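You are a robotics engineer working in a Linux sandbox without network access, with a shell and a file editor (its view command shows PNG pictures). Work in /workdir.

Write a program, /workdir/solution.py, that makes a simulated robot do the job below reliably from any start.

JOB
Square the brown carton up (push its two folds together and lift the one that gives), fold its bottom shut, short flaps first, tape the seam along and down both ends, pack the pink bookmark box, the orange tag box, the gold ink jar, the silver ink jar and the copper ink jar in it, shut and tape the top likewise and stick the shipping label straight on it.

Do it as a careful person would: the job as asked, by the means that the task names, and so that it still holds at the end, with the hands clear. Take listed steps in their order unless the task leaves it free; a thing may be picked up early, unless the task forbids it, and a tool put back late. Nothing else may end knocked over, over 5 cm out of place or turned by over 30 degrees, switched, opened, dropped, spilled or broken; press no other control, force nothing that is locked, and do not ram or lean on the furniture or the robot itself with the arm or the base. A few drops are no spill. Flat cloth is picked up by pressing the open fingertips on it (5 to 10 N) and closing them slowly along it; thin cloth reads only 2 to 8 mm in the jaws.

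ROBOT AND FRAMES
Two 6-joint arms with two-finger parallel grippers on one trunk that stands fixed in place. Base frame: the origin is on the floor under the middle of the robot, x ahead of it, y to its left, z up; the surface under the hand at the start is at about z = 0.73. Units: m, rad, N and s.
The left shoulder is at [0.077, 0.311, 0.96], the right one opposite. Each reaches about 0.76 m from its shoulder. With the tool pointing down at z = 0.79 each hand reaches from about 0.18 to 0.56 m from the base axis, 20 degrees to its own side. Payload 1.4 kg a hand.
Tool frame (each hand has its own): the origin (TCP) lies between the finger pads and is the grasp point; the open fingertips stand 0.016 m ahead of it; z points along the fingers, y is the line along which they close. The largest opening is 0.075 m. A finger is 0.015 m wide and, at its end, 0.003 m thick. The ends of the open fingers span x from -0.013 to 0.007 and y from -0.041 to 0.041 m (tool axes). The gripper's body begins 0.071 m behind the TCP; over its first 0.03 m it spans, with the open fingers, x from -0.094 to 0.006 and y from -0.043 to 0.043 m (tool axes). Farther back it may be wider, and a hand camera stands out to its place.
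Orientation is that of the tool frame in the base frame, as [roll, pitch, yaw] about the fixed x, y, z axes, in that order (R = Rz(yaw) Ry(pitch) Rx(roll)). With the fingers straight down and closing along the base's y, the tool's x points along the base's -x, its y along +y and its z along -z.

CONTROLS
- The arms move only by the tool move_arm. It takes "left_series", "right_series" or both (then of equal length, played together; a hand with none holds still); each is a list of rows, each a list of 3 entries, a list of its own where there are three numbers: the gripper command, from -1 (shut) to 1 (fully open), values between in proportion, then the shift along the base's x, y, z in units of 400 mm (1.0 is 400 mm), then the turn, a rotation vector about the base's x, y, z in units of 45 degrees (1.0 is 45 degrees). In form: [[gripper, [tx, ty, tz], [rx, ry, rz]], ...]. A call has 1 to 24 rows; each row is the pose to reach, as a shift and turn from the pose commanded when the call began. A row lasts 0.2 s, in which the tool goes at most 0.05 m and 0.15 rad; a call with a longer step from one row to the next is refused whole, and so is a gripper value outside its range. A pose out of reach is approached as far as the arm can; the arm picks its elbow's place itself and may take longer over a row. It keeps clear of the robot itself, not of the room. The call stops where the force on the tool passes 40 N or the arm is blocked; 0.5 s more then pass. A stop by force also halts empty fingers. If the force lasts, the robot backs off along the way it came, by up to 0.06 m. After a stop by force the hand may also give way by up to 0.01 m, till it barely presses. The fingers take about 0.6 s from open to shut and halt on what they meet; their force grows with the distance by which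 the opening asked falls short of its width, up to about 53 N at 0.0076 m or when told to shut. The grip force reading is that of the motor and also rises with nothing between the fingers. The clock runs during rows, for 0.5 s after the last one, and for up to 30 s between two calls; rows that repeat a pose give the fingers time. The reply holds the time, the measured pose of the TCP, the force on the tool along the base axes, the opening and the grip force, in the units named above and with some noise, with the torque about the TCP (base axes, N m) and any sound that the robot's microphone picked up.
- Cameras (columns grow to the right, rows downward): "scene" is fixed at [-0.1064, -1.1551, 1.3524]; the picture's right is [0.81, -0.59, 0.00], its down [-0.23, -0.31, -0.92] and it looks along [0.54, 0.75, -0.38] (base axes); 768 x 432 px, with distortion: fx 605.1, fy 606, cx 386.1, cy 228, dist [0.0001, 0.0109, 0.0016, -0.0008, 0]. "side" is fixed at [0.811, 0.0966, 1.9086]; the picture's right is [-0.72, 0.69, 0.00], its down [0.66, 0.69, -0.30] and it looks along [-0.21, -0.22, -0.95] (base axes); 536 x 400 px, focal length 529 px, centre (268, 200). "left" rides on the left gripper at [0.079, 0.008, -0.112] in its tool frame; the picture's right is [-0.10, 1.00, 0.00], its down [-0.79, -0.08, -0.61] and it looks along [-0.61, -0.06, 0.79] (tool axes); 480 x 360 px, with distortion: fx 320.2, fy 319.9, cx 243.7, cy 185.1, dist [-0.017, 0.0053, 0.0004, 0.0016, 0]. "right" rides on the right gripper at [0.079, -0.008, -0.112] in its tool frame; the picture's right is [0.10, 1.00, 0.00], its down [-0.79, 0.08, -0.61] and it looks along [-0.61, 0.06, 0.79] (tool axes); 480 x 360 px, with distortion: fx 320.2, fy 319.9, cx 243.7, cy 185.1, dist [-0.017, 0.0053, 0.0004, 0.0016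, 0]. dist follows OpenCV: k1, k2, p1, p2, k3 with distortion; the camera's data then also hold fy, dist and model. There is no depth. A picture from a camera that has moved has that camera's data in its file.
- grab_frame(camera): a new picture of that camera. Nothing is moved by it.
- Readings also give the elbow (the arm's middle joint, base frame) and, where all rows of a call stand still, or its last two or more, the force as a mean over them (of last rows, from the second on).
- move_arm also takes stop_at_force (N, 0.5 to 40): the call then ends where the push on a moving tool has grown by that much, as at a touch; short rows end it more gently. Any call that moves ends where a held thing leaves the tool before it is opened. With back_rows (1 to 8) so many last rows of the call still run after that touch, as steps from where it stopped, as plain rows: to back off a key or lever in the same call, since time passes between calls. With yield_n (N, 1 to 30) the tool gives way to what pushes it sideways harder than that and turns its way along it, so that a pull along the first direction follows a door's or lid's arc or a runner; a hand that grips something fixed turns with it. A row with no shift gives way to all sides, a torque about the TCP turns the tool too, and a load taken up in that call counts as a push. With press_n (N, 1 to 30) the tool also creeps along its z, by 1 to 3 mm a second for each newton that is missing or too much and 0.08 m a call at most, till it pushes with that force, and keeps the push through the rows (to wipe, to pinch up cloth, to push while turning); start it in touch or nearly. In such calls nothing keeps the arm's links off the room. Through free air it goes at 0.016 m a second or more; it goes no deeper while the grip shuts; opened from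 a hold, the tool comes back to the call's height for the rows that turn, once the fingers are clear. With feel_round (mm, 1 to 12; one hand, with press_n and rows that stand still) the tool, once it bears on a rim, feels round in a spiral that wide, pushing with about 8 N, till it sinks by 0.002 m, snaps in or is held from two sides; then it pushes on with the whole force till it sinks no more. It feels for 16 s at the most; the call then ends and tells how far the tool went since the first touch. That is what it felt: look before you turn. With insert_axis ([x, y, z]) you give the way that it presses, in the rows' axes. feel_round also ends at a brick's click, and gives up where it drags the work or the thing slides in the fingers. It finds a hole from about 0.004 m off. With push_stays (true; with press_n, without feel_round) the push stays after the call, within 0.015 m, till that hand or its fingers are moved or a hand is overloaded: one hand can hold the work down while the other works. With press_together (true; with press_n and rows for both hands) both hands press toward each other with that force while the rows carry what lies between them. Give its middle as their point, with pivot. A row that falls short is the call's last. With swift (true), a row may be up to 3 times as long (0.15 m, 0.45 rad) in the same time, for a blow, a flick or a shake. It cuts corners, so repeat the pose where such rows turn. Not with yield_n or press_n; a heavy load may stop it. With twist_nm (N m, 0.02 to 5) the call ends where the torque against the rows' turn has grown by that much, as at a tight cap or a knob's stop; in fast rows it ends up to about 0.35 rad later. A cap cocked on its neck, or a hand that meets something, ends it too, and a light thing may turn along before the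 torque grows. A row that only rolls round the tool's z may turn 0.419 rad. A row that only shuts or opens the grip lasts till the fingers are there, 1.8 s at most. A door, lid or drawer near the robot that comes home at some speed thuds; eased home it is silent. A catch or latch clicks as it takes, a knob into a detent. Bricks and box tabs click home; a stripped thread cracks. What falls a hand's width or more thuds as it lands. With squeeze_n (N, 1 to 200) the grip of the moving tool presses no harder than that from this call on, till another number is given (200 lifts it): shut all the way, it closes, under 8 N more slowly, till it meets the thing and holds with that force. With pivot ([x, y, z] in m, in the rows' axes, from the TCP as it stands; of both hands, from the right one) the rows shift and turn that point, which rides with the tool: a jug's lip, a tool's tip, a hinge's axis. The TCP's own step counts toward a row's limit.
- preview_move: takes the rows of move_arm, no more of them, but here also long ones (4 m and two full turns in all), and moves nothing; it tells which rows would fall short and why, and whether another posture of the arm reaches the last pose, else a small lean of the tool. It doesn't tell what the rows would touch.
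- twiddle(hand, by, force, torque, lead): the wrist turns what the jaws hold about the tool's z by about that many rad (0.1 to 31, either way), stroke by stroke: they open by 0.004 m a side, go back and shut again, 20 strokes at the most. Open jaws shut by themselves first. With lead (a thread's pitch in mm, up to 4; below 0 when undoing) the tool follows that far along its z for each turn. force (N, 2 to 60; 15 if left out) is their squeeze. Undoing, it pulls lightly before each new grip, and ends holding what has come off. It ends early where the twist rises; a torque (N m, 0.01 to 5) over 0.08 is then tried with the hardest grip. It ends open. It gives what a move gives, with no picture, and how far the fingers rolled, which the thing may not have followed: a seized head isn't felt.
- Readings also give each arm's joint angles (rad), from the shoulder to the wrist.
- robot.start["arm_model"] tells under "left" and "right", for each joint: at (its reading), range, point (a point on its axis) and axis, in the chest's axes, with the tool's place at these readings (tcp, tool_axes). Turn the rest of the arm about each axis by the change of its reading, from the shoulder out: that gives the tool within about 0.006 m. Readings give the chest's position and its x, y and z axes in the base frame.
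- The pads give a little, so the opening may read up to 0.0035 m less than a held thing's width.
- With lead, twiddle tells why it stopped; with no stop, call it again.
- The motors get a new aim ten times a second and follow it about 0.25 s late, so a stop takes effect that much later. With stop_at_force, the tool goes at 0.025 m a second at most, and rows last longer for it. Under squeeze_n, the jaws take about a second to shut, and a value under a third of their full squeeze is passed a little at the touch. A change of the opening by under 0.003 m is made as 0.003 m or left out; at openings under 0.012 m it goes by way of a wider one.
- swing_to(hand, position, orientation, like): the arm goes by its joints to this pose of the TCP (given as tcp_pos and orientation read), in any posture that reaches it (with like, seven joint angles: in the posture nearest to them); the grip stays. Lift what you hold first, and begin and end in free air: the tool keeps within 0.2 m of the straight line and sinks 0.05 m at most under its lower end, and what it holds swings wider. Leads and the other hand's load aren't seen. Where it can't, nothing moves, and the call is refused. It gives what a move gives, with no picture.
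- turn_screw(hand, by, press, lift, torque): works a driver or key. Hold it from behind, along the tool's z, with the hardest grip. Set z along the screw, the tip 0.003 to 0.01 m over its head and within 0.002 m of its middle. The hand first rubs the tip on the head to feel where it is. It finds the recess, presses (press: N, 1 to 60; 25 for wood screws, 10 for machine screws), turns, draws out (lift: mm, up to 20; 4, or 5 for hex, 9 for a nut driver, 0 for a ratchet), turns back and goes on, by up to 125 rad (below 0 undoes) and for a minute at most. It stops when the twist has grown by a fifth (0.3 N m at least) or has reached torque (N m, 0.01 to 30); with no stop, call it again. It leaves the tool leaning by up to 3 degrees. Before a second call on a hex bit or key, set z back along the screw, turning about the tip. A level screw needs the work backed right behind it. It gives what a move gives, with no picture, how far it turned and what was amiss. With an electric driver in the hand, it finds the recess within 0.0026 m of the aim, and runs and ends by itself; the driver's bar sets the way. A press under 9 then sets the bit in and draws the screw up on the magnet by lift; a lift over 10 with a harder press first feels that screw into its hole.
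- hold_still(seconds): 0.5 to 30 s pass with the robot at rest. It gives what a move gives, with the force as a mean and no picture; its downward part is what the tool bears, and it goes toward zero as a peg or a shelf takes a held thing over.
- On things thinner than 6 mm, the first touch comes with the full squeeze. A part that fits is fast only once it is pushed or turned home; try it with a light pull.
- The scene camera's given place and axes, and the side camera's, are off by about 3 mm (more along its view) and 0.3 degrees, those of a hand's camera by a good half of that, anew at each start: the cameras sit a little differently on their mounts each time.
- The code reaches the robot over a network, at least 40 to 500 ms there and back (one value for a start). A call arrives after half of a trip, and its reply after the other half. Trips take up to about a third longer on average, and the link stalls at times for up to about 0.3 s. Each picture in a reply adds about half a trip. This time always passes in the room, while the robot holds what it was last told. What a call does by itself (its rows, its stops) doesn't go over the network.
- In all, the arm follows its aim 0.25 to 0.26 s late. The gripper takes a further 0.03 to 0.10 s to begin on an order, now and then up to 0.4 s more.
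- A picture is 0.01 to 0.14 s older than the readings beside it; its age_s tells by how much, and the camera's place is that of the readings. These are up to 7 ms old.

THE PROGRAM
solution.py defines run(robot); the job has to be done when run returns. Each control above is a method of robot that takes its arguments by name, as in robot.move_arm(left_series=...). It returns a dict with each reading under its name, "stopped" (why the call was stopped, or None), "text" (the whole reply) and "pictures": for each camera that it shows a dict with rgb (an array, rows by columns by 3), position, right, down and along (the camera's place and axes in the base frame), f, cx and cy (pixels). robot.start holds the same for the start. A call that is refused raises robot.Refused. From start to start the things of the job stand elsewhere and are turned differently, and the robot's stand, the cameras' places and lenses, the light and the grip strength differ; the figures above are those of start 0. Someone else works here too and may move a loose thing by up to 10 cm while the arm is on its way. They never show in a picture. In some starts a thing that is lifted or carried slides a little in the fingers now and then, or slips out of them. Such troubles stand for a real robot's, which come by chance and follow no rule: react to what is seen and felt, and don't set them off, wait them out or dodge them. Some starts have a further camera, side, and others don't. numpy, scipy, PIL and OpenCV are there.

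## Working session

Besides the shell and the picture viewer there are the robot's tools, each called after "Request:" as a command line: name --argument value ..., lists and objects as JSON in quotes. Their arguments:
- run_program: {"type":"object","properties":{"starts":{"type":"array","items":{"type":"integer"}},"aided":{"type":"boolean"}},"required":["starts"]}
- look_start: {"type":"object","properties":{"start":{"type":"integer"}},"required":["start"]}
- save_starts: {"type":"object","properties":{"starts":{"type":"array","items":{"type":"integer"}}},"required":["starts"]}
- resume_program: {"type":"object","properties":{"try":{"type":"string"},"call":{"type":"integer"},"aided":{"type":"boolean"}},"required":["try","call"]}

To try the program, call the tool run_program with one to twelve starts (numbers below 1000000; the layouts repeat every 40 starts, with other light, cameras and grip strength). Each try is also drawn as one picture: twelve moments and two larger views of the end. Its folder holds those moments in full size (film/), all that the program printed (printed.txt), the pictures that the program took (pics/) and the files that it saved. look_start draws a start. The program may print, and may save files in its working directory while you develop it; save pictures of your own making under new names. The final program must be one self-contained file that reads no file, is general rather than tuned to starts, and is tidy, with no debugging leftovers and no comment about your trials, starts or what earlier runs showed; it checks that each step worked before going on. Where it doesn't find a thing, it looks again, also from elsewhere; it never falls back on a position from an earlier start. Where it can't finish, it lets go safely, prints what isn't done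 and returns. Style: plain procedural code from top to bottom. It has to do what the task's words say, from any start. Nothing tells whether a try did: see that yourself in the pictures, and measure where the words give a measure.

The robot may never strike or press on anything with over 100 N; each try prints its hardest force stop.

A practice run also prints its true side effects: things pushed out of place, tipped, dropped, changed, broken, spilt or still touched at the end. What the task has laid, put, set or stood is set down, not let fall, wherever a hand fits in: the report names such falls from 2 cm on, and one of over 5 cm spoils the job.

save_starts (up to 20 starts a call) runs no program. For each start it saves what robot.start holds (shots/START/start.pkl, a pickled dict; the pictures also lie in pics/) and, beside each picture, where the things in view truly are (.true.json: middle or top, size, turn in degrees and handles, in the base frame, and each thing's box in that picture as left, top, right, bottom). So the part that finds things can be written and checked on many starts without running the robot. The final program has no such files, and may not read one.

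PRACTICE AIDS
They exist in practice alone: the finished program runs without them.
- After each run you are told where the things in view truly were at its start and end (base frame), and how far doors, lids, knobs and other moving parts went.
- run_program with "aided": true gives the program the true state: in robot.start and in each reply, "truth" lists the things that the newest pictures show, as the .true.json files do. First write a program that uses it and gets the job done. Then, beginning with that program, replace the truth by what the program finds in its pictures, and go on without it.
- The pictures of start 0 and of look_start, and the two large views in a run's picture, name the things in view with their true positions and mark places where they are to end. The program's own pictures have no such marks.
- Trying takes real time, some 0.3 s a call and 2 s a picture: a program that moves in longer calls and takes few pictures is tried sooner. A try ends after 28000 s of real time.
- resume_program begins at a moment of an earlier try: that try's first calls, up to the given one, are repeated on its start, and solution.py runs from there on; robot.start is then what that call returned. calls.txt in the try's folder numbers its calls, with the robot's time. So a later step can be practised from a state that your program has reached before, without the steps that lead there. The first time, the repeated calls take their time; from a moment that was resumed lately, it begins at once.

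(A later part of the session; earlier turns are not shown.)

```bash
cd /workdir && wc -l src/*.py exp/common.py && cat src/gun.py
```

```text
   614 src/base.py
    75 src/carton.py
    74 src/dbg.py
   238 src/flaps.py
   209 src/gun.py
   126 src/label.py
    74 src/main.py
   189 src/pack.py
   264 src/see.py
   230 src/square.py
   142 src/survey.py
   263 src/things.py
   116 src/turn.py
    53 exp/common.py
  2667 total


# ---------------------------------------------------------------- the tape gun

ROLLER, ROLLER_RADIUS = vec(0.104, -0.051, 0), 0.012
GUN_BALLS = np.array([[0, 0, 0, 0.056], [0.104, -0.051, 0.013, 0.014], [0.104, -0.051, -0.013, 0.014], [0.08, -0.035, 0, 0.024]]
                     + [[x, -0.025, 0, 0.018] for x in (-0.125, -0.15, -0.175)])


def lying_gun(x):
    """The gun's frame: the roll's middle, x along the handle to the nose, z along the roll's axis."""
    return placed(x, TABLE + 0.029)


def gun_hold(side, slant, tilt=0):
    """The tool's pose on the handle, in the gun's frame; its camera is toward the nose where side is 1."""
    return tip_at(vec(-0.08, -0.025, 0) - 0.016 * rot(EX, tilt) @ EZ, rot(EX, tilt) @ rot(EY, -slant) @ frame(-EZ, side * EX))


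def gun_at(roller, toward, lean):
    """The gun in use: its handle leans from upright by lean, toward the end where the tape is torn off."""
    G = rot(cross(toward, EZ), lean) @ np.stack([-EZ, toward, cross(toward, EZ)], 1)
    return roller - G @ ROLLER, G


def beyond(outer, inner):
    """The frame in which inner is the pose that outer is in the base frame."""
    R = outer[1] @ inner[1].T
    return outer[0] - R @ inner[0], R


def grasp_gun(side, slant, tilt=0):
    """Takes the gun by its handle and lifts it a little, unless it has been moved. Taken with a tilt, it comes to lie square in the fingers."""
    open_to('right', 0.05)
    travel('right', shifted(within(lying_gun(S['at']['gun']), gun_hold(side, slant, tilt)), 0.055 * EZ))
    settle('right', tries=1)
    if not recheck('gun', 'right'):
        return False
    start = within(lying_gun(S['at']['gun']), gun_hold(side, slant, tilt))
    must(room('right', *shifted(start, 0.055 * EZ)) > 0.05, 'the tape gun is out of reach')
    go('right', shifted(start, 0.015 * EZ), step=0.02)
    go('right', start, step=0.005)
    settle('right', tries=1)
    must(0.015 < grip('right', 0, rows=5, squeeze_n=200) < 0.028 + abs(tilt) / 4000, 'the fingers missed the tape gun')
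    S['hold'], S['taken']['right'] = beyond((np.zeros(3), np.eye(3)), gun_hold(side, slant)), ('gun', start)
    S['held']['right'] = np.c_[S['hold'][0] + GUN_BALLS[:, :3] @ S['hold'][1].T, GUN_BALLS[:, 3]]
    S['load']['right'] = np.r_[S['hold'][0] + S['hold'][1] @ vec(-0.01, -0.015, 0), 4.5]
    S['things'].pop('gun')
    must(go('right', shifted(start, (0.04 + abs(tilt) / 1000) * EZ), step=0.015), 'the tape gun slipped from the fingers')
    return True


def drop_gun(x):
    """Lays the gun down at a place and turn."""
    end = beyond(lying_gun(x), S['hold'])
    travel('right', shifted(end, 0.04 * EZ))
    go('right', shifted(end, 0.012 * EZ), step=0.02)
    S['load']['right'] = np.zeros(4)
    go('right', end, step=0.004)
    grip('right', 0.05)
    let_off('right')
    go('right', shifted(end, 0.055 * EZ))
    note('gun', x)


def taping_room(x):
    """How far the joints stay from their ends when the gun is lifted from a place with the hold for taping."""
    return room('right', *shifted(within(lying_gun(x), gun_hold(1, 22)), 0.055 * EZ))


def shift_gun(x):
    """Brings the gun to a place and turn, unless it lies about there; where no one hold will do for the whole turn, in stages."""
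    if 'gun' not in S['things']:
        seek('gun', [picture(name) for name in S['fixed']])
    for _ in range(6):
        now, boxes, ways = S['at']['gun'], obstacles('gun')[1:], []
        turn = wrap(x[2] - now[2])
        if np.linalg.norm((now - x)[:2]) < 0.02 and abs(turn) < 8 and (taping_room(now) > 0.1 or x is S['home']):
            return
        for extra, rest in [(0, 0)] + [(15 + abs(rest) / 10, rest) for rest in range(-120, 121, 20) if 0 < abs(rest) < abs(turn) - 10]:
            there = lying_gun(x - rest * EZ)
            if not rest or (gaps(there[0] + GUN_BALLS[:, :3] @ there[1].T, boxes) - GUN_BALLS[:, 3]).min() > 0.02:
                for hold in [(side, slant, tilt) for side in (-1, 1) for slant in (-30, -15, 0, 12, 22, 32, 45) for tilt in range(-30, 31, 10)]:
                    ends = within(lying_gun(now), gun_hold(*hold)), within(there, gun_hold(*hold[:2]))
                    ways.append((extra + abs(hold[1] - 22) / 30 + abs(hold[2]) / 3, [shifted(end, rise * EZ) + (hold, rest) for end in ends for rise in (0.005, 0.055)]))
        way, cost = easiest('right', ways, boxes, 0.05)
        log('shift gun', 'cost %.1f' % cost, way[0][2:])
        if cost > 80:
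            del S['things']['gun']
            raise Trouble('the tape gun is out of reach')
        if grasp_gun(*way[0][2]):
            drop_gun(x - way[0][3] * EZ)
            recheck('gun', 'right')
    raise Trouble('the tape gun does not come to lie where it should')


def gun_rest():
    """Where the gun lies between its uses, so that it can be taken the right way round for taping."""
    places = [vec(max(0.45 - nearer, S['edge'] + 0.08), min(-0.56 + nearer, bench()[0][1] - 0.31), 45) for nearer in np.arange(0, 0.07, 0.01)]
    return max(places, key=lambda x: min(taping_room(x), 0.3))


def roller_to(place, lean, force, **kw):
    along = seam(S['carton'], 0)[1]
    if not go('right', beyond(gun_at(place, along, lean), S['hold']) + (force,), **kw):
        raise Trouble('the tape gun was stopped')
    return tip('right') - place


def roll_face(start, ahead, into, stations):
    """Rolls along a face of the carton through stations of distance, lean and force. Gives the start anew, on the face as it was felt."""
    for gone, lean, force in stations:
        sunk = roller_to(start + gone * ahead, lean, force * into, step=0.012) @ into
        log('     off %.0f' % (1000 * gone), (1000 * (tip('right') - start - gone * ahead) @ shaft(S['carton'])[0]).round(0))
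        must(sunk < 0.025, 'the tape gun has left the carton')
        start = start + np.sign(sunk) * np.clip(abs(sunk) - 0.003, 0, 0.008) * into
    return start


def round_edge(edge, ahead, into, lean, force, fall, clear):
    """Creeps on till the roller sinks round an edge by fall, or is clear of it, and gives the start on the next face.
    Close to the edge it presses only with this force, since the soft arm leaps round it and a long leap tears the tape."""
    for gone in np.arange(-0.018, 0.036, 0.0045):
        close = (tip('right') - edge) @ ahead > -0.015
        sunk = roller_to(edge + gone * ahead, lean, (force if close else 4.5) * into, step=0.012) @ into
        past = (tip('right') - edge) @ ahead
        log('     edge %.0f past %.0f sunk %.0f' % (1000 * gone, 1000 * past, 1000 * sunk), close)
        if sunk > fall or past > clear:
            return edge + past * ahead + ROLLER_RADIUS * into
    raise Trouble('the tape gun did not come round the carton\'s edge')


def tape(end):
    """One stroke: up the far wall, along the seam and down the near wall, where the tape is torn off."""
    must(grasp_gun(1, 22) or grasp_gun(1, 22), 'the tape gun keeps moving')
    middle, along = seam(S['carton'], end)
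    S['point']['right'] = S['hold'][0] + S['hold'][1] @ ROLLER
    across = cross(EZ, along)
    start = middle + (LONG / 2 + CARD + ROLLER_RADIUS) * along + 0.004 * across - 0.055 * EZ
    travel('right', beyond(gun_at(start + 0.05 * along + 0.005 * EZ, along, -5), S['hold']))
    roller_to(start + 0.03 * along - 0.006 * EZ, -10, 0 * EZ, step=0.02)
    settle('right', tries=1)
    roller_to(start + 0.01 * along - 0.004 * EZ, -10, 0 * EZ, step=0.008, rest=0)
    start = roll_face(start, EZ, -along, [(0.004, -10, 5), (0.019, -10, 5)])
    S['heard'] = ''
    start = roll_face(start, EZ, -along, [(0.031, -10, 5)])
    start = round_edge(start + 0.055 * EZ, EZ, -along, -9, 2.2, 0.015, 0.015)
    start = roll_face(start + 0.003 * across, -along, -EZ, [(0.007, -3, 5), (0.016, 0, 8), (0.035, 8, 8), (0.07, 10, 8), (0.113, 12, 8)])
    lift_off('left', 0.03 * EZ - 0.01 * along)
    stroke = [beyond(gun_at(middle - s * along + z * EZ, along, lean), S['hold']) for s, z, lean in ((0, 0.012, 12), (0.06, 0.012, 32), (0.12, 0.012, 50), (0.13, -0.06, 54))]
    bear('left', [middle + s * along + 0.058 * across for s in (-0.045, -0.03, -0.015)], 16, [joints('right', *pose) for pose in stroke])
    mark('steady')
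    start = roll_face(start, -along, -EZ, [(0.143, 23, 8), (0.173, 35, 8), (0.198, 45, 7)])
    start = round_edge(start - (LONG + 0.005) * along, -along, -EZ, 47, 4, 0.007, 1)
    torn, trailing = 'snap' in S['heard'], 0
    for depth, lean in ((0.009, 50), (0.015, 53), (0.025, 54), (0.037, 54), (0.05, 54)):
        place = start - (depth + trailing) * EZ
        miss = roller_to(place, lean, 5 * along, step=0.012)
        trailing = np.clip(miss[2] - 0.003, 0, 0.015)
        must(max(miss @ along, miss[2]) < 0.025, 'the tape gun did not come round the carton\'s edge')
        log('     near', depth, (1000 * miss @ shaft(S['carton'])[0]).round(0), 'F', (S['last']['right_wrist_force'] @ shaft(S['carton'])[0]).round(0))
    roller_to(place - 0.004 * along, 54, 0 * EZ, rest=0)
    go('right', shifted(goal('right'), 0.015 * EZ - 0.046 * along), step=0.008)
    go('right', shifted(goal('right'), 0.09 * EZ))
    lift_off('left')
    S['point']['right'] = TIP
    log('heard', S['heard'].replace('None', ''))
    park('left')
    drop_gun(gun_rest())
    must(not torn, 'the tape tore')


def tape_shows(view, at, along, across):
    """Whether a strip as wide as the tape stands out by its hue near a place on the carton; None where the view does not show that place."""
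    points = at + np.arange(-24, 25)[:, None] * 0.002 * across + vec(-0.004, 0, 0.004)[:, None, None] * along
    hue = np.where(in_sight(view, points[1], []), sample(view['hues'], pixels(view, points)[0]).mean(0) @ vec(1.3, 0.7), np.nan)
    rises = np.array([[np.mean(hue[m + side * np.arange(5, 10)] - hue[m + side * np.arange(14, 19)]) for side in (-1, 1)] for m in range(18, 31)])
    return max(rises.min(1).max(), (-rises).min(1).max()) > 0.09 if np.isfinite(rises).all() else None


def check_tape(end):
    """Looks at the seam and at both ends of the carton, each with the nearer hand."""
    (middle, along), views = seam(S['carton'], end), [picture('scene')]
    across = cross(EZ, along)
    for hand, out in (('right', along), ('left', -along)):
        open_to(hand, 0.075)
        aim_camera(hand, middle + LONG / 2 * out - 0.02 * EZ, -out - 0.8 * EZ, 0.27)
        views.append(picture(hand))
        park(hand)
        wall = [tape_shows(views[-1], middle + (LONG / 2 + CARD) * out - depth * EZ, EZ, across) for depth in (0.018, 0.032)]
        log('  tape wall', hand, wall)
        must(False not in wall, 'the tape does not run down both ends')
    top = [[tape_shows(view, middle + s * along, along, across) for view in views] for s in np.linspace(-0.09, 0.09, 7)]
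    log('  tape top', top)
    must(sum(False in spot[:2] and True not in spot for spot in top) < 3, 'the tape does not cover the seam')


def seal(end):
    """Folds the end that is up shut and tapes it."""
    flaps = 4 * end + np.array([0, 2, 1, 3])
    if S['carton']['flaps'][flaps].max() >= 25:
        view_carton(flaps)
    shift_gun(gun_rest())
    stand(end, 1.2)
    fold_flaps(end)
    mark('shut')
    tape(end)
    view_carton()
    check_tape(end)
```

```bash
cd /workdir && cat src/main.py src/dbg.py exp/common.py exp/full.py m.sh r.sh
```

```text
# ---------------------------------------------------------------- the job

def let_go():
    """Puts back what the hands hold, frees them from the carton and parks them."""
    for hand in HANDS[::-1]:
        S['point'][hand] = TIP
        name, at = S['taken'].get(hand, (None, None))
        if name is None or width(hand) < 0.01:
            let_off(hand)
            name = None
            grip(hand, min(width(hand) + 0.015, 0.075) if width(hand) > 0.001 else 0, squeeze_n=200)
        try:
            if 'carton' in S and np.linalg.norm((tip(hand) - S['carton']['middle'])[:2]) < 0.2:
                if not name:
                    withdraw(hand, 0.015 * EZ - 0.05 * goal(hand)[1][:, 2])
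                withdraw(hand, max(corners(plates(S['carton']))[:, 2].max() + 0.03 - tip(hand)[2], 0.01) * EZ)
            else:
                withdraw(hand, 0.03 * EZ)
        except Trouble:
            push(**{hand: 0 * EZ})
        if name:
            travel(hand, shifted(at, 0.04 * EZ))
            go(hand, at, step=0.008)
            grip(hand, min(width(hand) + 0.02, 0.075))
            let_off(hand)
            note(name, S['at'][name])
            withdraw(hand, 0.05 * EZ)
    for hand in HANDS:
        park(hand)


def put_gun_back():
    shift_gun(S['home'])
    for hand in HANDS:
        park(hand)


STEPS = ([('finding the things', survey, ()), ('squaring the carton up', square_up, ()), ('standing it on its top', stand, (0,)),
          ('shutting and taping the bottom', seal, (0,)), ('turning the carton over', stand, (1,))]
         + [('packing the ' + TITLES[name], pack, (name,)) for name in SIZES]
         + [('shutting and taping the top', seal, (1,)), ('taking the label', take_label, ()), ('laying the label on', lay_label, ()),
            ('pressing the label on', press_label, ()), ('putting the tape gun back', put_gun_back, ())])


def attempt(what, step, arguments):
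    """Tries a step several times, letting go after each failure. Tells whether it was done."""
    for S['attempt'] in range(TRIES):
        try:
            log('STEP', what, S.get('n'), S['last'].get('t'))
            step(*arguments)
            mark(what)
            return True
        except (Trouble, S['robot'].Refused) as trouble:
            print('While %s: %s.' % (what, trouble))
            log('TROUBLE', S.get('n'), trouble)
        for _ in range(3):
            try:
                let_go()
                break
            except (Trouble, S['robot'].Refused) as trouble:
                print('While letting go: %s.' % trouble)
        if S['taken']:
            break
    return False


def work(steps):
    for i, step in enumerate(steps):
        if not attempt(*step):
            print('Not done: %s.' % '; '.join(what for what, _, _ in steps[i:]))
            return
    print('The carton is packed, taped and labelled.')
import pickle
REC = open('rec.pkl', 'wb')
LOG = open('log.txt', 'w')
np.set_printoptions(precision=4, suppress=True, linewidth=200, legacy='1.25')


def log(*a):
    print(*a, file=LOG, flush=True)


def slim(r):
    return {k: v for k, v in r.items() if k != 'pictures'}


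def dump(*a):
    pickle.dump(a, REC)
    REC.flush()


def mine():
    return {k: v for k, v in S.items() if k not in ('robot', 'last', 'axes', 'n', 'cache', 'seen', 'fresh')}


def trace(r, plan):
    S['n'] = S.get('n', 0) + 1
    S['fresh'] = {}
    dump('move', S['n'], slim(r), mine(), list(plan))
    for h in plan:
        g, G = goal(h)
        log('  #%d %s' % (S['n'], h[0]), (tip(h) * 1000).round(0), 'e', ((tip(h) - g - G @ S['point'][h]) * 1000).round(0), 'F', np.round(r[h + '_wrist_force']), 'w%.1f/%.0f' % (1000 * r[h + '_gripper_width'], r[h + '_finger_force']), (r['stopped'] or '')[:70])
    for line in r['text'].split('\n'):
        if not line.startswith(('t:', 'stop', 'left_', 'right_', 'chest', 'left joints', 'right joints')) and line:
            log('     !', line)


def truth():
    t = S['last'].get('truth') or []
    t = t['things'] if isinstance(t, dict) else t
    return {x['name']: x for x in t}


def wait(t):
    S['n'] = S.get('n', 0) + 1
    S['last'] = S['robot'].hold_still(seconds=t)


def mark(name):
    wait(0.5)
    dump('move', S['n'], slim(S['last']), mine(), [])
    log('MARK', name, S['n'])


def resume(robot, run, n):
    begin(robot)
    f = open('/workdir/runs/%s/rec.pkl' % run, 'rb')
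    while True:
        try:
            r = pickle.load(f)
        except EOFError:
            break
        if r[0] == 'move' and r[1] <= n:
            S.update(r[3])
    S['n'] = n
    log('resumed', run, n, robot.start.get('t'))



def grab(name):
    S['n'] = S.get('n', 0) + 1
    r = S['robot'].grab_frame(camera=name)
    S['last'] = {**S['last'], **slim(r)}
    S.setdefault('seen', {}).update(truth()); S.setdefault('fresh', {}).update(truth())
    dump('snap', S['n'], name, r['pictures'][name], slim(S['last']), r.get('truth'), {h: np.copy(S['fault'][h]) for h in HANDS}, mine())
    return r['pictures'][name]


SIDES = ('front', 'left', 'back', 'right')
NAMES = {'pink': 'pink bookmark box', 'orange': 'orange tag box', 'gold': 'gold ink jar', 'silver': 'silver ink jar', 'copper': 'copper ink jar'}

def yawed(deg):
    return rot(EZ, deg)

def truth_carton(t):
    """the carton in its own labelling, from the truth"""
    c = S.get('own') or carton([0, 0, 0], np.eye(3), 2, np.zeros(8))
    c = carton([0, 0, 0], np.eye(3), c['opened'], c['flaps'].copy())
    for n, s, o in (('back', -1, 180), ('left', 1, 0), ('right', 1, 0)):
        if 'brown carton %s wall' % n in t: c['opened'] = o + s * t['brown carton %s wall' % n]['now']
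    names = ['brown carton %s wall' % s for s in SIDES] + ['brown carton %s %s flap' % (s, e) for e in ('bottom', 'top') for s in SIDES]
    names[0] = 'brown carton'
    for k in range(8):
        if names[4 + k] in t: c['flaps'][k] = t[names[4 + k]]['now']
    P, Q = [], []
    for i, (n, b) in enumerate(zip(names, plates(c))):
        if n in t:
            P.append(b[0]); Q.append(t[n]['centre'])
            if i > 3: P.append(hinge(c, i - 4)[0]); Q.append(t[n]['pivot'])
    if len(P) < 4: return None
    P, Q = np.array(P), np.array(Q)
    R = Rotation.align_vectors(Q - Q.mean(0), P - P.mean(0))[0].as_matrix()
    c.update(axes=R, middle=Q.mean(0) - R @ P.mean(0))
    S['own'] = c
    return c

def true_x(name, t=None):
    t = S.get('seen', {}) if t is None else t
    if name == 'flat':
        c = truth_carton(t)
        return None if c is None else vec(*c['middle'][:2], bearing(c['axes'][:, 0]))
    full = {'gun': 'red tape gun', 'label': 'shipping label', **NAMES}.get(name)
    if full in t:
        x = t[full]; p = vec(*x['centre'])
        if name == 'gun': p = p + yawed(x['yaw']) @ vec(.039, .005, 0)
        return vec(p[0], p[1], x['yaw'] + (90 if name == 'label' else 0))

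def error(name, x):
    t = true_x(name)
    return '' if t is None else 'ERR %.0f %.0f %.0f' % (*(1000 * (x - t)[:2]), 0 if name in JARS else wrap(x[2] - t[2], 360 if name in ('gun', 'flat') else 180))

def judge(c, found, i, views):
    t = truth_carton(S.get('fresh', {}))
    text = ''
    if t is not None:
        flip = np.diag(c['axes'].T @ t['axes']).round()
        text = 'ERR %s rot %s open %.0f flaps %s' % ((1000 * (c['middle'] - t['middle'])).round(0), np.degrees(rotvec(c['axes'] @ t['axes'].T)).round(0), c['opened'] - t['opened'], t['flaps'].round(0))
    log('  see #%d' % S.get('n', 0), i, [v['name'][:2] for v in views], 'found %.2f' % found, (1000 * c['middle']).round(0), 'yaw %.0f open %.0f' % (bearing(c['axes'][:, 0]), c['opened']), c['flaps'].round(0), text)
    return c


TRIES = 6


def run(robot):
    begin(robot)
    work(STEPS)
#!/bin/bash
cd /workdir; ./mk.sh src/base.py src/dbg.py src/carton.py exp/common.py $(for f in see things survey square turn flaps gun pack label main; do [ -f src/$f.py ] && echo src/$f.py; done) exp/$1.py
#!/bin/bash
# r.sh run n first last : builds a program that resumes there with these steps
cd /workdir; cat > exp/res.py <<E


TRIES = ${5:-2}


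def run(robot):
    resume(robot, '$1', $2)
    work(STEPS[$3:$4])
E
./m.sh res
```

```bash
cd /workdir && sed -n 1,330p src/base.py
```

```text
import numpy as np
import cv2
from scipy.ndimage import map_coordinates
from scipy.optimize import least_squares
from scipy.spatial.transform import Rotation

S = {}
HANDS = ('left', 'right')
OTHER = {'left': 'right', 'right': 'left'}
EX, EY, EZ = np.eye(3)
TABLE = 0.73
LOW = np.array([-2.58, -1.535, 0.035, -1.535, -1.535, -2.059])
HIGH = np.array([2.58, 2.059, 3.05, 1.535, 1.535, 2.059])
DRAG = np.radians([0.42, 1.0, 1.0, 1.0, 1.1, 0.85])
STIFF = np.array([80.0, 80.0, 80.0, 10.0, 10.0, 10.0])
TIP = np.array([0.001, 0.0, 0.016])
TIP_CORNERS = np.array([[x, y, 0.016] for x in (-0.004, 0.007) for y in (-0.002, 0.002)])


class Trouble(Exception):
    pass


# ---------------------------------------------------------------- geometry

def vec(*a):
    return np.array(a, float)


def unit(v):
    v = np.asarray(v, float)
    return v / np.linalg.norm(v)


def heading(deg):
    return vec(np.cos(np.radians(deg)), np.sin(np.radians(deg)), 0)


def bearing(v):
    return np.degrees(np.arctan2(v[1], v[0]))


def wrap(deg, period=360):
    return (deg + period / 2) % period - period / 2


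def from_rotvec(v):
    a = np.sqrt(v[0] * v[0] + v[1] * v[1] + v[2] * v[2])
    if a < 1e-12:
        return np.eye(3)
    K = np.array([[0, -v[2], v[1]], [v[2], 0, -v[0]], [-v[1], v[0], 0]]) / a
    return np.eye(3) + np.sin(a) * K + (1 - np.cos(a)) * K @ K


def rot(axis, deg):
    return from_rotvec(unit(axis) * np.radians(deg))


def turns(axis, a):
    """Rotations about base axis number axis, for an array of angles."""
    M, i, j = np.zeros(np.shape(a) + (3, 3)), (axis + 1) % 3, (axis + 2) % 3
    M[..., axis, axis] = 1
    M[..., i, i] = M[..., j, j] = np.cos(a)
    M[..., j, i], M[..., i, j] = np.sin(a), -np.sin(a)
    return M


def rotvec(R):
    return Rotation.from_matrix(R).as_rotvec()


def cross(a, b):
    return vec(a[1] * b[2] - a[2] * b[1], a[2] * b[0] - a[0] * b[2], a[0] * b[1] - a[1] * b[0])


def frame(z, x):
    z = unit(z)
    x = unit(np.asarray(x, float) - z * np.dot(x, z))
    return np.stack([x, cross(z, x), z], 1)


def between(a, b, t):
    return a[0] + (b[0] - a[0]) * t, from_rotvec(rotvec(b[1] @ a[1].T) * t) @ a[1]


def shifted(a, by):
    return a[0] + by, a[1]


def within(outer, inner):
    return outer[0] + outer[1] @ inner[0], outer[1] @ inner[1]


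def tip_at(p, R, tip=TIP):
    return np.asarray(p, float) - R @ tip, R


def touching(p, R, into):
    """The tool pose whose shut fingertips just meet a surface at p, pressing along into."""
    ahead = ((TIP_CORNERS - TIP) @ (into @ R)[..., None]).max(-2)
    return p - ahead * into - R @ TIP, R


# ---------------------------------------------------------------- the arms' model

def shoulder(hand):
    return vec(0.06, 0.3 if hand == 'left' else -0.3, 0.96)


def links(hand, q):
    """Elbow, wrist and tool pose of the nominal arm at these joint angles."""
    turn, upper, lower = turns(2, q[..., 0]), q[..., 1, None], q[..., 1, None] + q[..., 2, None] - 0.2402
    ahead = turn[..., 0]
    elbow = shoulder(hand) + (0.02 + 0.264 * np.sin(upper)) * ahead + 0.264 * np.cos(upper) * EZ
    wrist = elbow + 0.2522 * (np.sin(lower) * ahead + np.cos(lower) * EZ)
    link = turn @ turns(1, q[..., 1] + q[..., 2] + q[..., 3] - np.pi / 2)
    R = (link @ turns(2, q[..., 4]) @ turns(0, q[..., 5]))[..., ::-1] * vec(-1, 1, 1)
    return elbow, wrist, wrist + 0.074 * link[..., 0] + 0.1663 * R[..., 2] + 0.044 * R[..., 0], R


def forward(hand, q):
    return links(hand, q)[2:]


def inverse(hand, p, R):
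    """The joint angles of the nominal arm for a tool pose; the elbow comes out beyond straight where it is too far."""
    x, z = R[..., 0], R[..., 2]
    w = p - 0.1663 * z - 0.044 * x - shoulder(hand)
    q1 = np.arctan2(w[..., 1], w[..., 0])
    turn = turns(2, q1)
    q5 = np.arcsin(np.clip((z * turn[..., 1]).sum(-1), -1, 1))
    pitch = (np.arctan2(-z[..., 2], (z * turn[..., 0]).sum(-1)) + 2) % (2 * np.pi) - 2
    link = turn @ turns(1, pitch) @ turns(2, q5)
    q6 = np.arctan2((x * link[..., 1]).sum(-1), -(x * link[..., 2]).sum(-1))
    r, h = np.hypot(w[..., 0], w[..., 1]) - 0.02 - 0.074 * np.cos(pitch), w[..., 2] + 0.074 * np.sin(pitch)
    c = (r * r + h * h - 0.264 ** 2 - 0.2522 ** 2) / (2 * 0.264 * 0.2522)
    bend = np.where(c < 1, np.arccos(np.clip(c, -1, 1)), 1 - c)
    q2 = np.arctan2(r, h) - np.arctan2(0.2522 * np.sin(bend), 0.264 + 0.2522 * np.cos(bend))
    q3 = bend + 0.2402
    return np.stack([q1, q2, q3, pitch - (q2 + q3 - np.pi / 2), q5, q6], -1)


def true_pose(hand, q, fault=None):
    """Where the tool really is at these joint readings, given the arm's joint offsets and the shift and tilt of its base."""
    fault = S['fault'][hand] if fault is None else fault
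    p, R = forward(hand, q + fault[:6])
    B = from_rotvec(vec(fault[9], fault[10], 0))
    return shoulder(hand) + (p - shoulder(hand)) @ B.T + fault[6:9], B @ R


def joints(hand, p, R):
    """The joint readings that bring the tool to a true pose."""
    fault = S['fault'][hand]
    B = from_rotvec(vec(-fault[9], -fault[10], 0))
    return inverse(hand, shoulder(hand) + (p - fault[6:9] - shoulder(hand)) @ B.T, B @ R) - fault[:6]


def strain(hand, q, force, point):
    """How far the soft joints must be led for a point of the tool to push with this force."""
    p, R = forward(hand, q + np.vstack([np.zeros(6), np.eye(6) * 1e-4]))
    tips = p + R @ point
    return (tips[1:] - tips[0]) @ force / 1e-4 / STIFF


def sag(hand, q, push):
    return strain(hand, q, push, S['point'][hand]) + strain(hand, q, S['load'][hand][3] * EZ, S['load'][hand][:3])


def lead(hand, at, force, point=TIP):
    """How far the tool's aim must lie beyond a pose for a point of it to push with this force."""
    q = joints(hand, *at)
    return np.linalg.norm(forward(hand, q + strain(hand, q, force, point))[0] - forward(hand, q)[0])


def slack(q):
    """How far the joints stay from their ends (rad); below 0 they are out of range."""
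    return np.minimum(np.minimum(q - LOW, HIGH - q).min(-1), q[..., 2] - 0.45)


def room(hand, p, R):
    return slack(joints(hand, p, R))


def read_pose(hand, reply=None):
    r = reply or S['last']
    return vec(*r[hand + '_tcp_pos']), Rotation.from_euler('xyz', r[hand + '_orientation']).as_matrix()


def read_joints(hand):
    return inverse(hand, *read_pose(hand))


def pose(hand):
    return true_pose(hand, read_joints(hand))


def goal(hand):
    return true_pose(hand, S['want'][hand])


def tip(hand):
    p, R = pose(hand)
    return p + R @ S['point'][hand]


def lag(hand):
    p, R = goal(hand)
    return np.linalg.norm(tip(hand) - p - R @ S['point'][hand])


def width(hand):
    return S['last'][hand + '_gripper_width']


# ---------------------------------------------------------------- moving

def begin(robot):
    S.update(robot=robot, last=robot.start, things={}, at={}, maybe=[], taken={}, packed=[], astray=set(), attempt=0, heard='', cast={}, nudge={}, fixed=[name for name in robot.start['pictures'] if name not in HANDS])
    for key in ('aim', 'want'):
        S[key] = {h: read_joints(h) for h in HANDS}
    for key, n in (('fault', 11), ('way', 6), ('trim', 6), ('push', 3), ('load', 4), ('held', (0, 4))):
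        S[key] = {h: np.zeros(n) for h in HANDS}
    S['grip'] = {h: 1.0 for h in HANDS}
    S['point'] = {h: TIP for h in HANDS}


def steps(a, b, step, turn):
    return max(1, int(np.ceil(max(np.linalg.norm(b[0] - a[0]) / step, np.linalg.norm(rotvec(b[1] @ a[1].T)) / turn))))


def play(plan, **options):
    """Runs equally long lists of (joint angles, push) for one hand or both, leading each joint by its friction and load."""
    aims = {}
    for h, path in plan.items():
        if min(slack(q) for q, _ in path) < min(0.02, slack(S['want'][h]) - 0.03):
            raise Trouble('a pose is out of the %s arm\'s reach' % h)
    for h, path in plan.items():
        aims[h] = [forward(h, S['aim'][h])]
        for q, push in path:
            S['way'][h] = np.clip(S['way'][h] + (q - S['want'][h]) / 0.005, -1, 1)
            S['trim'][h] = S['trim'][h] * np.exp(-np.abs(q - S['want'][h]).max() / 0.6)
            more = DRAG * S['way'][h] + S['trim'][h] + sag(h, q, push)
            aims[h].append(forward(h, np.clip(q + more, np.maximum(LOW + 0.01, vec(-9, -9, 0.3, -9, -9, -9)), HIGH - 0.01)))
            S['want'][h], S['push'][h] = q, push
    rows = []
    for i in range(len(path)):
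        n = max(steps(a[i], a[i + 1], 0.049, 0.147) for a in aims.values())
        rows += [{h: between(a[i], a[i + 1], (k + 1) / n) for h, a in aims.items()} for k in range(n)]
    for i in range(0, len(rows), 24):
        series = {}
        for h in plan:
            p0, R0 = forward(h, S['aim'][h])
            series[h + '_series'] = [[float(S['grip'][h]), ((row[h][0] - p0) / 0.4).tolist(), (rotvec(row[h][1] @ R0.T) / (np.pi / 4)).tolist()]
                                     for row in rows[i:i + 24]]
            S['aim'][h] = inverse(h, *rows[i:i + 24][-1][h])
        reply = S['last'] = S['robot'].move_arm(**series, **options)
        trace(reply, plan)
        S['heard'] += str(reply.get('heard'))
        if reply['stopped'] or 'out of reach' in reply['text']:
            take_stock(plan, reply['stopped'])
            return False
    return True


def take_stock(moved, stopped):
    """After a call has ended early. A stop takes the lead off both arms, so the one that stood by has to press down anew."""
    for hand in HANDS:
        q = read_joints(hand)
        if stopped:
            S['aim'][hand] = q
        elif hand in moved:
            S['aim'][hand] = q + DRAG * np.sign(S['aim'][hand] - q) + sag(hand, q, S['push'][hand])
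            S['astray'].add(hand)
        if hand in moved:
            S['want'][hand] = q
            for key in ('way', 'trim', 'push'):
                S[key][hand] = S[key][hand] * 0
    for hand in HANDS:
        if stopped and S['push'][hand].any():
            S['push'][hand] = S['push'][hand] * EZ
            stay(hand)
    S['last']['stopped'] = stopped


def anchor(hand):
    """Gives a hand in free air its aim outright, since rows only shift the aim and it is not known exactly once a row has fallen short."""
    p, R = forward(hand, S['aim'][hand])
    try:
        S['last'] = S['robot'].swing_to(hand=hand, position=p.tolist(), orientation=Rotation.from_matrix(R).as_euler('xyz').tolist(),
                                        like=S['last'][hand + '_joint angles'])
    except S['robot'].Refused as why:
        log('anchor refused', why)
        return
    log('anchor', hand)
    trace(S['last'], [hand])
    S['astray'].discard(hand)
    if S['last']['stopped']:
        take_stock([hand], S['last']['stopped'])


def move(step=0.03, turn=0.12, rest=1, options=None, **ways):
    """Moves one hand or both along straight lines through lists of (place, axes) or (place, axes, push); two lists go together."""
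    count, plan = max(len(w) for w in ways.values()), {h: [] for h in ways}
    for h, way in ways.items():
        way = [goal(h) + (S['push'][h],)] + list(way) + [way[-1]] * (count - len(way))
        for i in range(count):
            way[i + 1] = (tuple(way[i + 1]) + way[i][2:])[:3]
        ways[h] = way
    for i in range(count):
        n = max(max(steps(w[i], w[i + 1], step, turn), int(np.ceil(np.linalg.norm(w[i + 1][2] - w[i][2]) / 2))) for w in ways.values())
        for h, w in ways.items():
            plan[h] += [(joints(h, *between(w[i], w[i + 1], t)), w[i][2] + (w[i + 1][2] - w[i][2]) * t) for t in np.arange(1, n + 1) / n]
    return play({h: path + path[-1:] * rest for h, path in plan.items()}, **(options or {}))


def go(hand, *poses, **kw):
    return move(**{hand: poses}, **kw)


def must(done, what):
    if not done:
        raise Trouble(what)


def push(**forces):
    return move(**{h: [goal(h) + (f,)] for h, f in forces.items()})


def press(hand, at, force):
    """Presses down at a pose with as much of a force as the soft arm gives without taking itself for blocked."""
```

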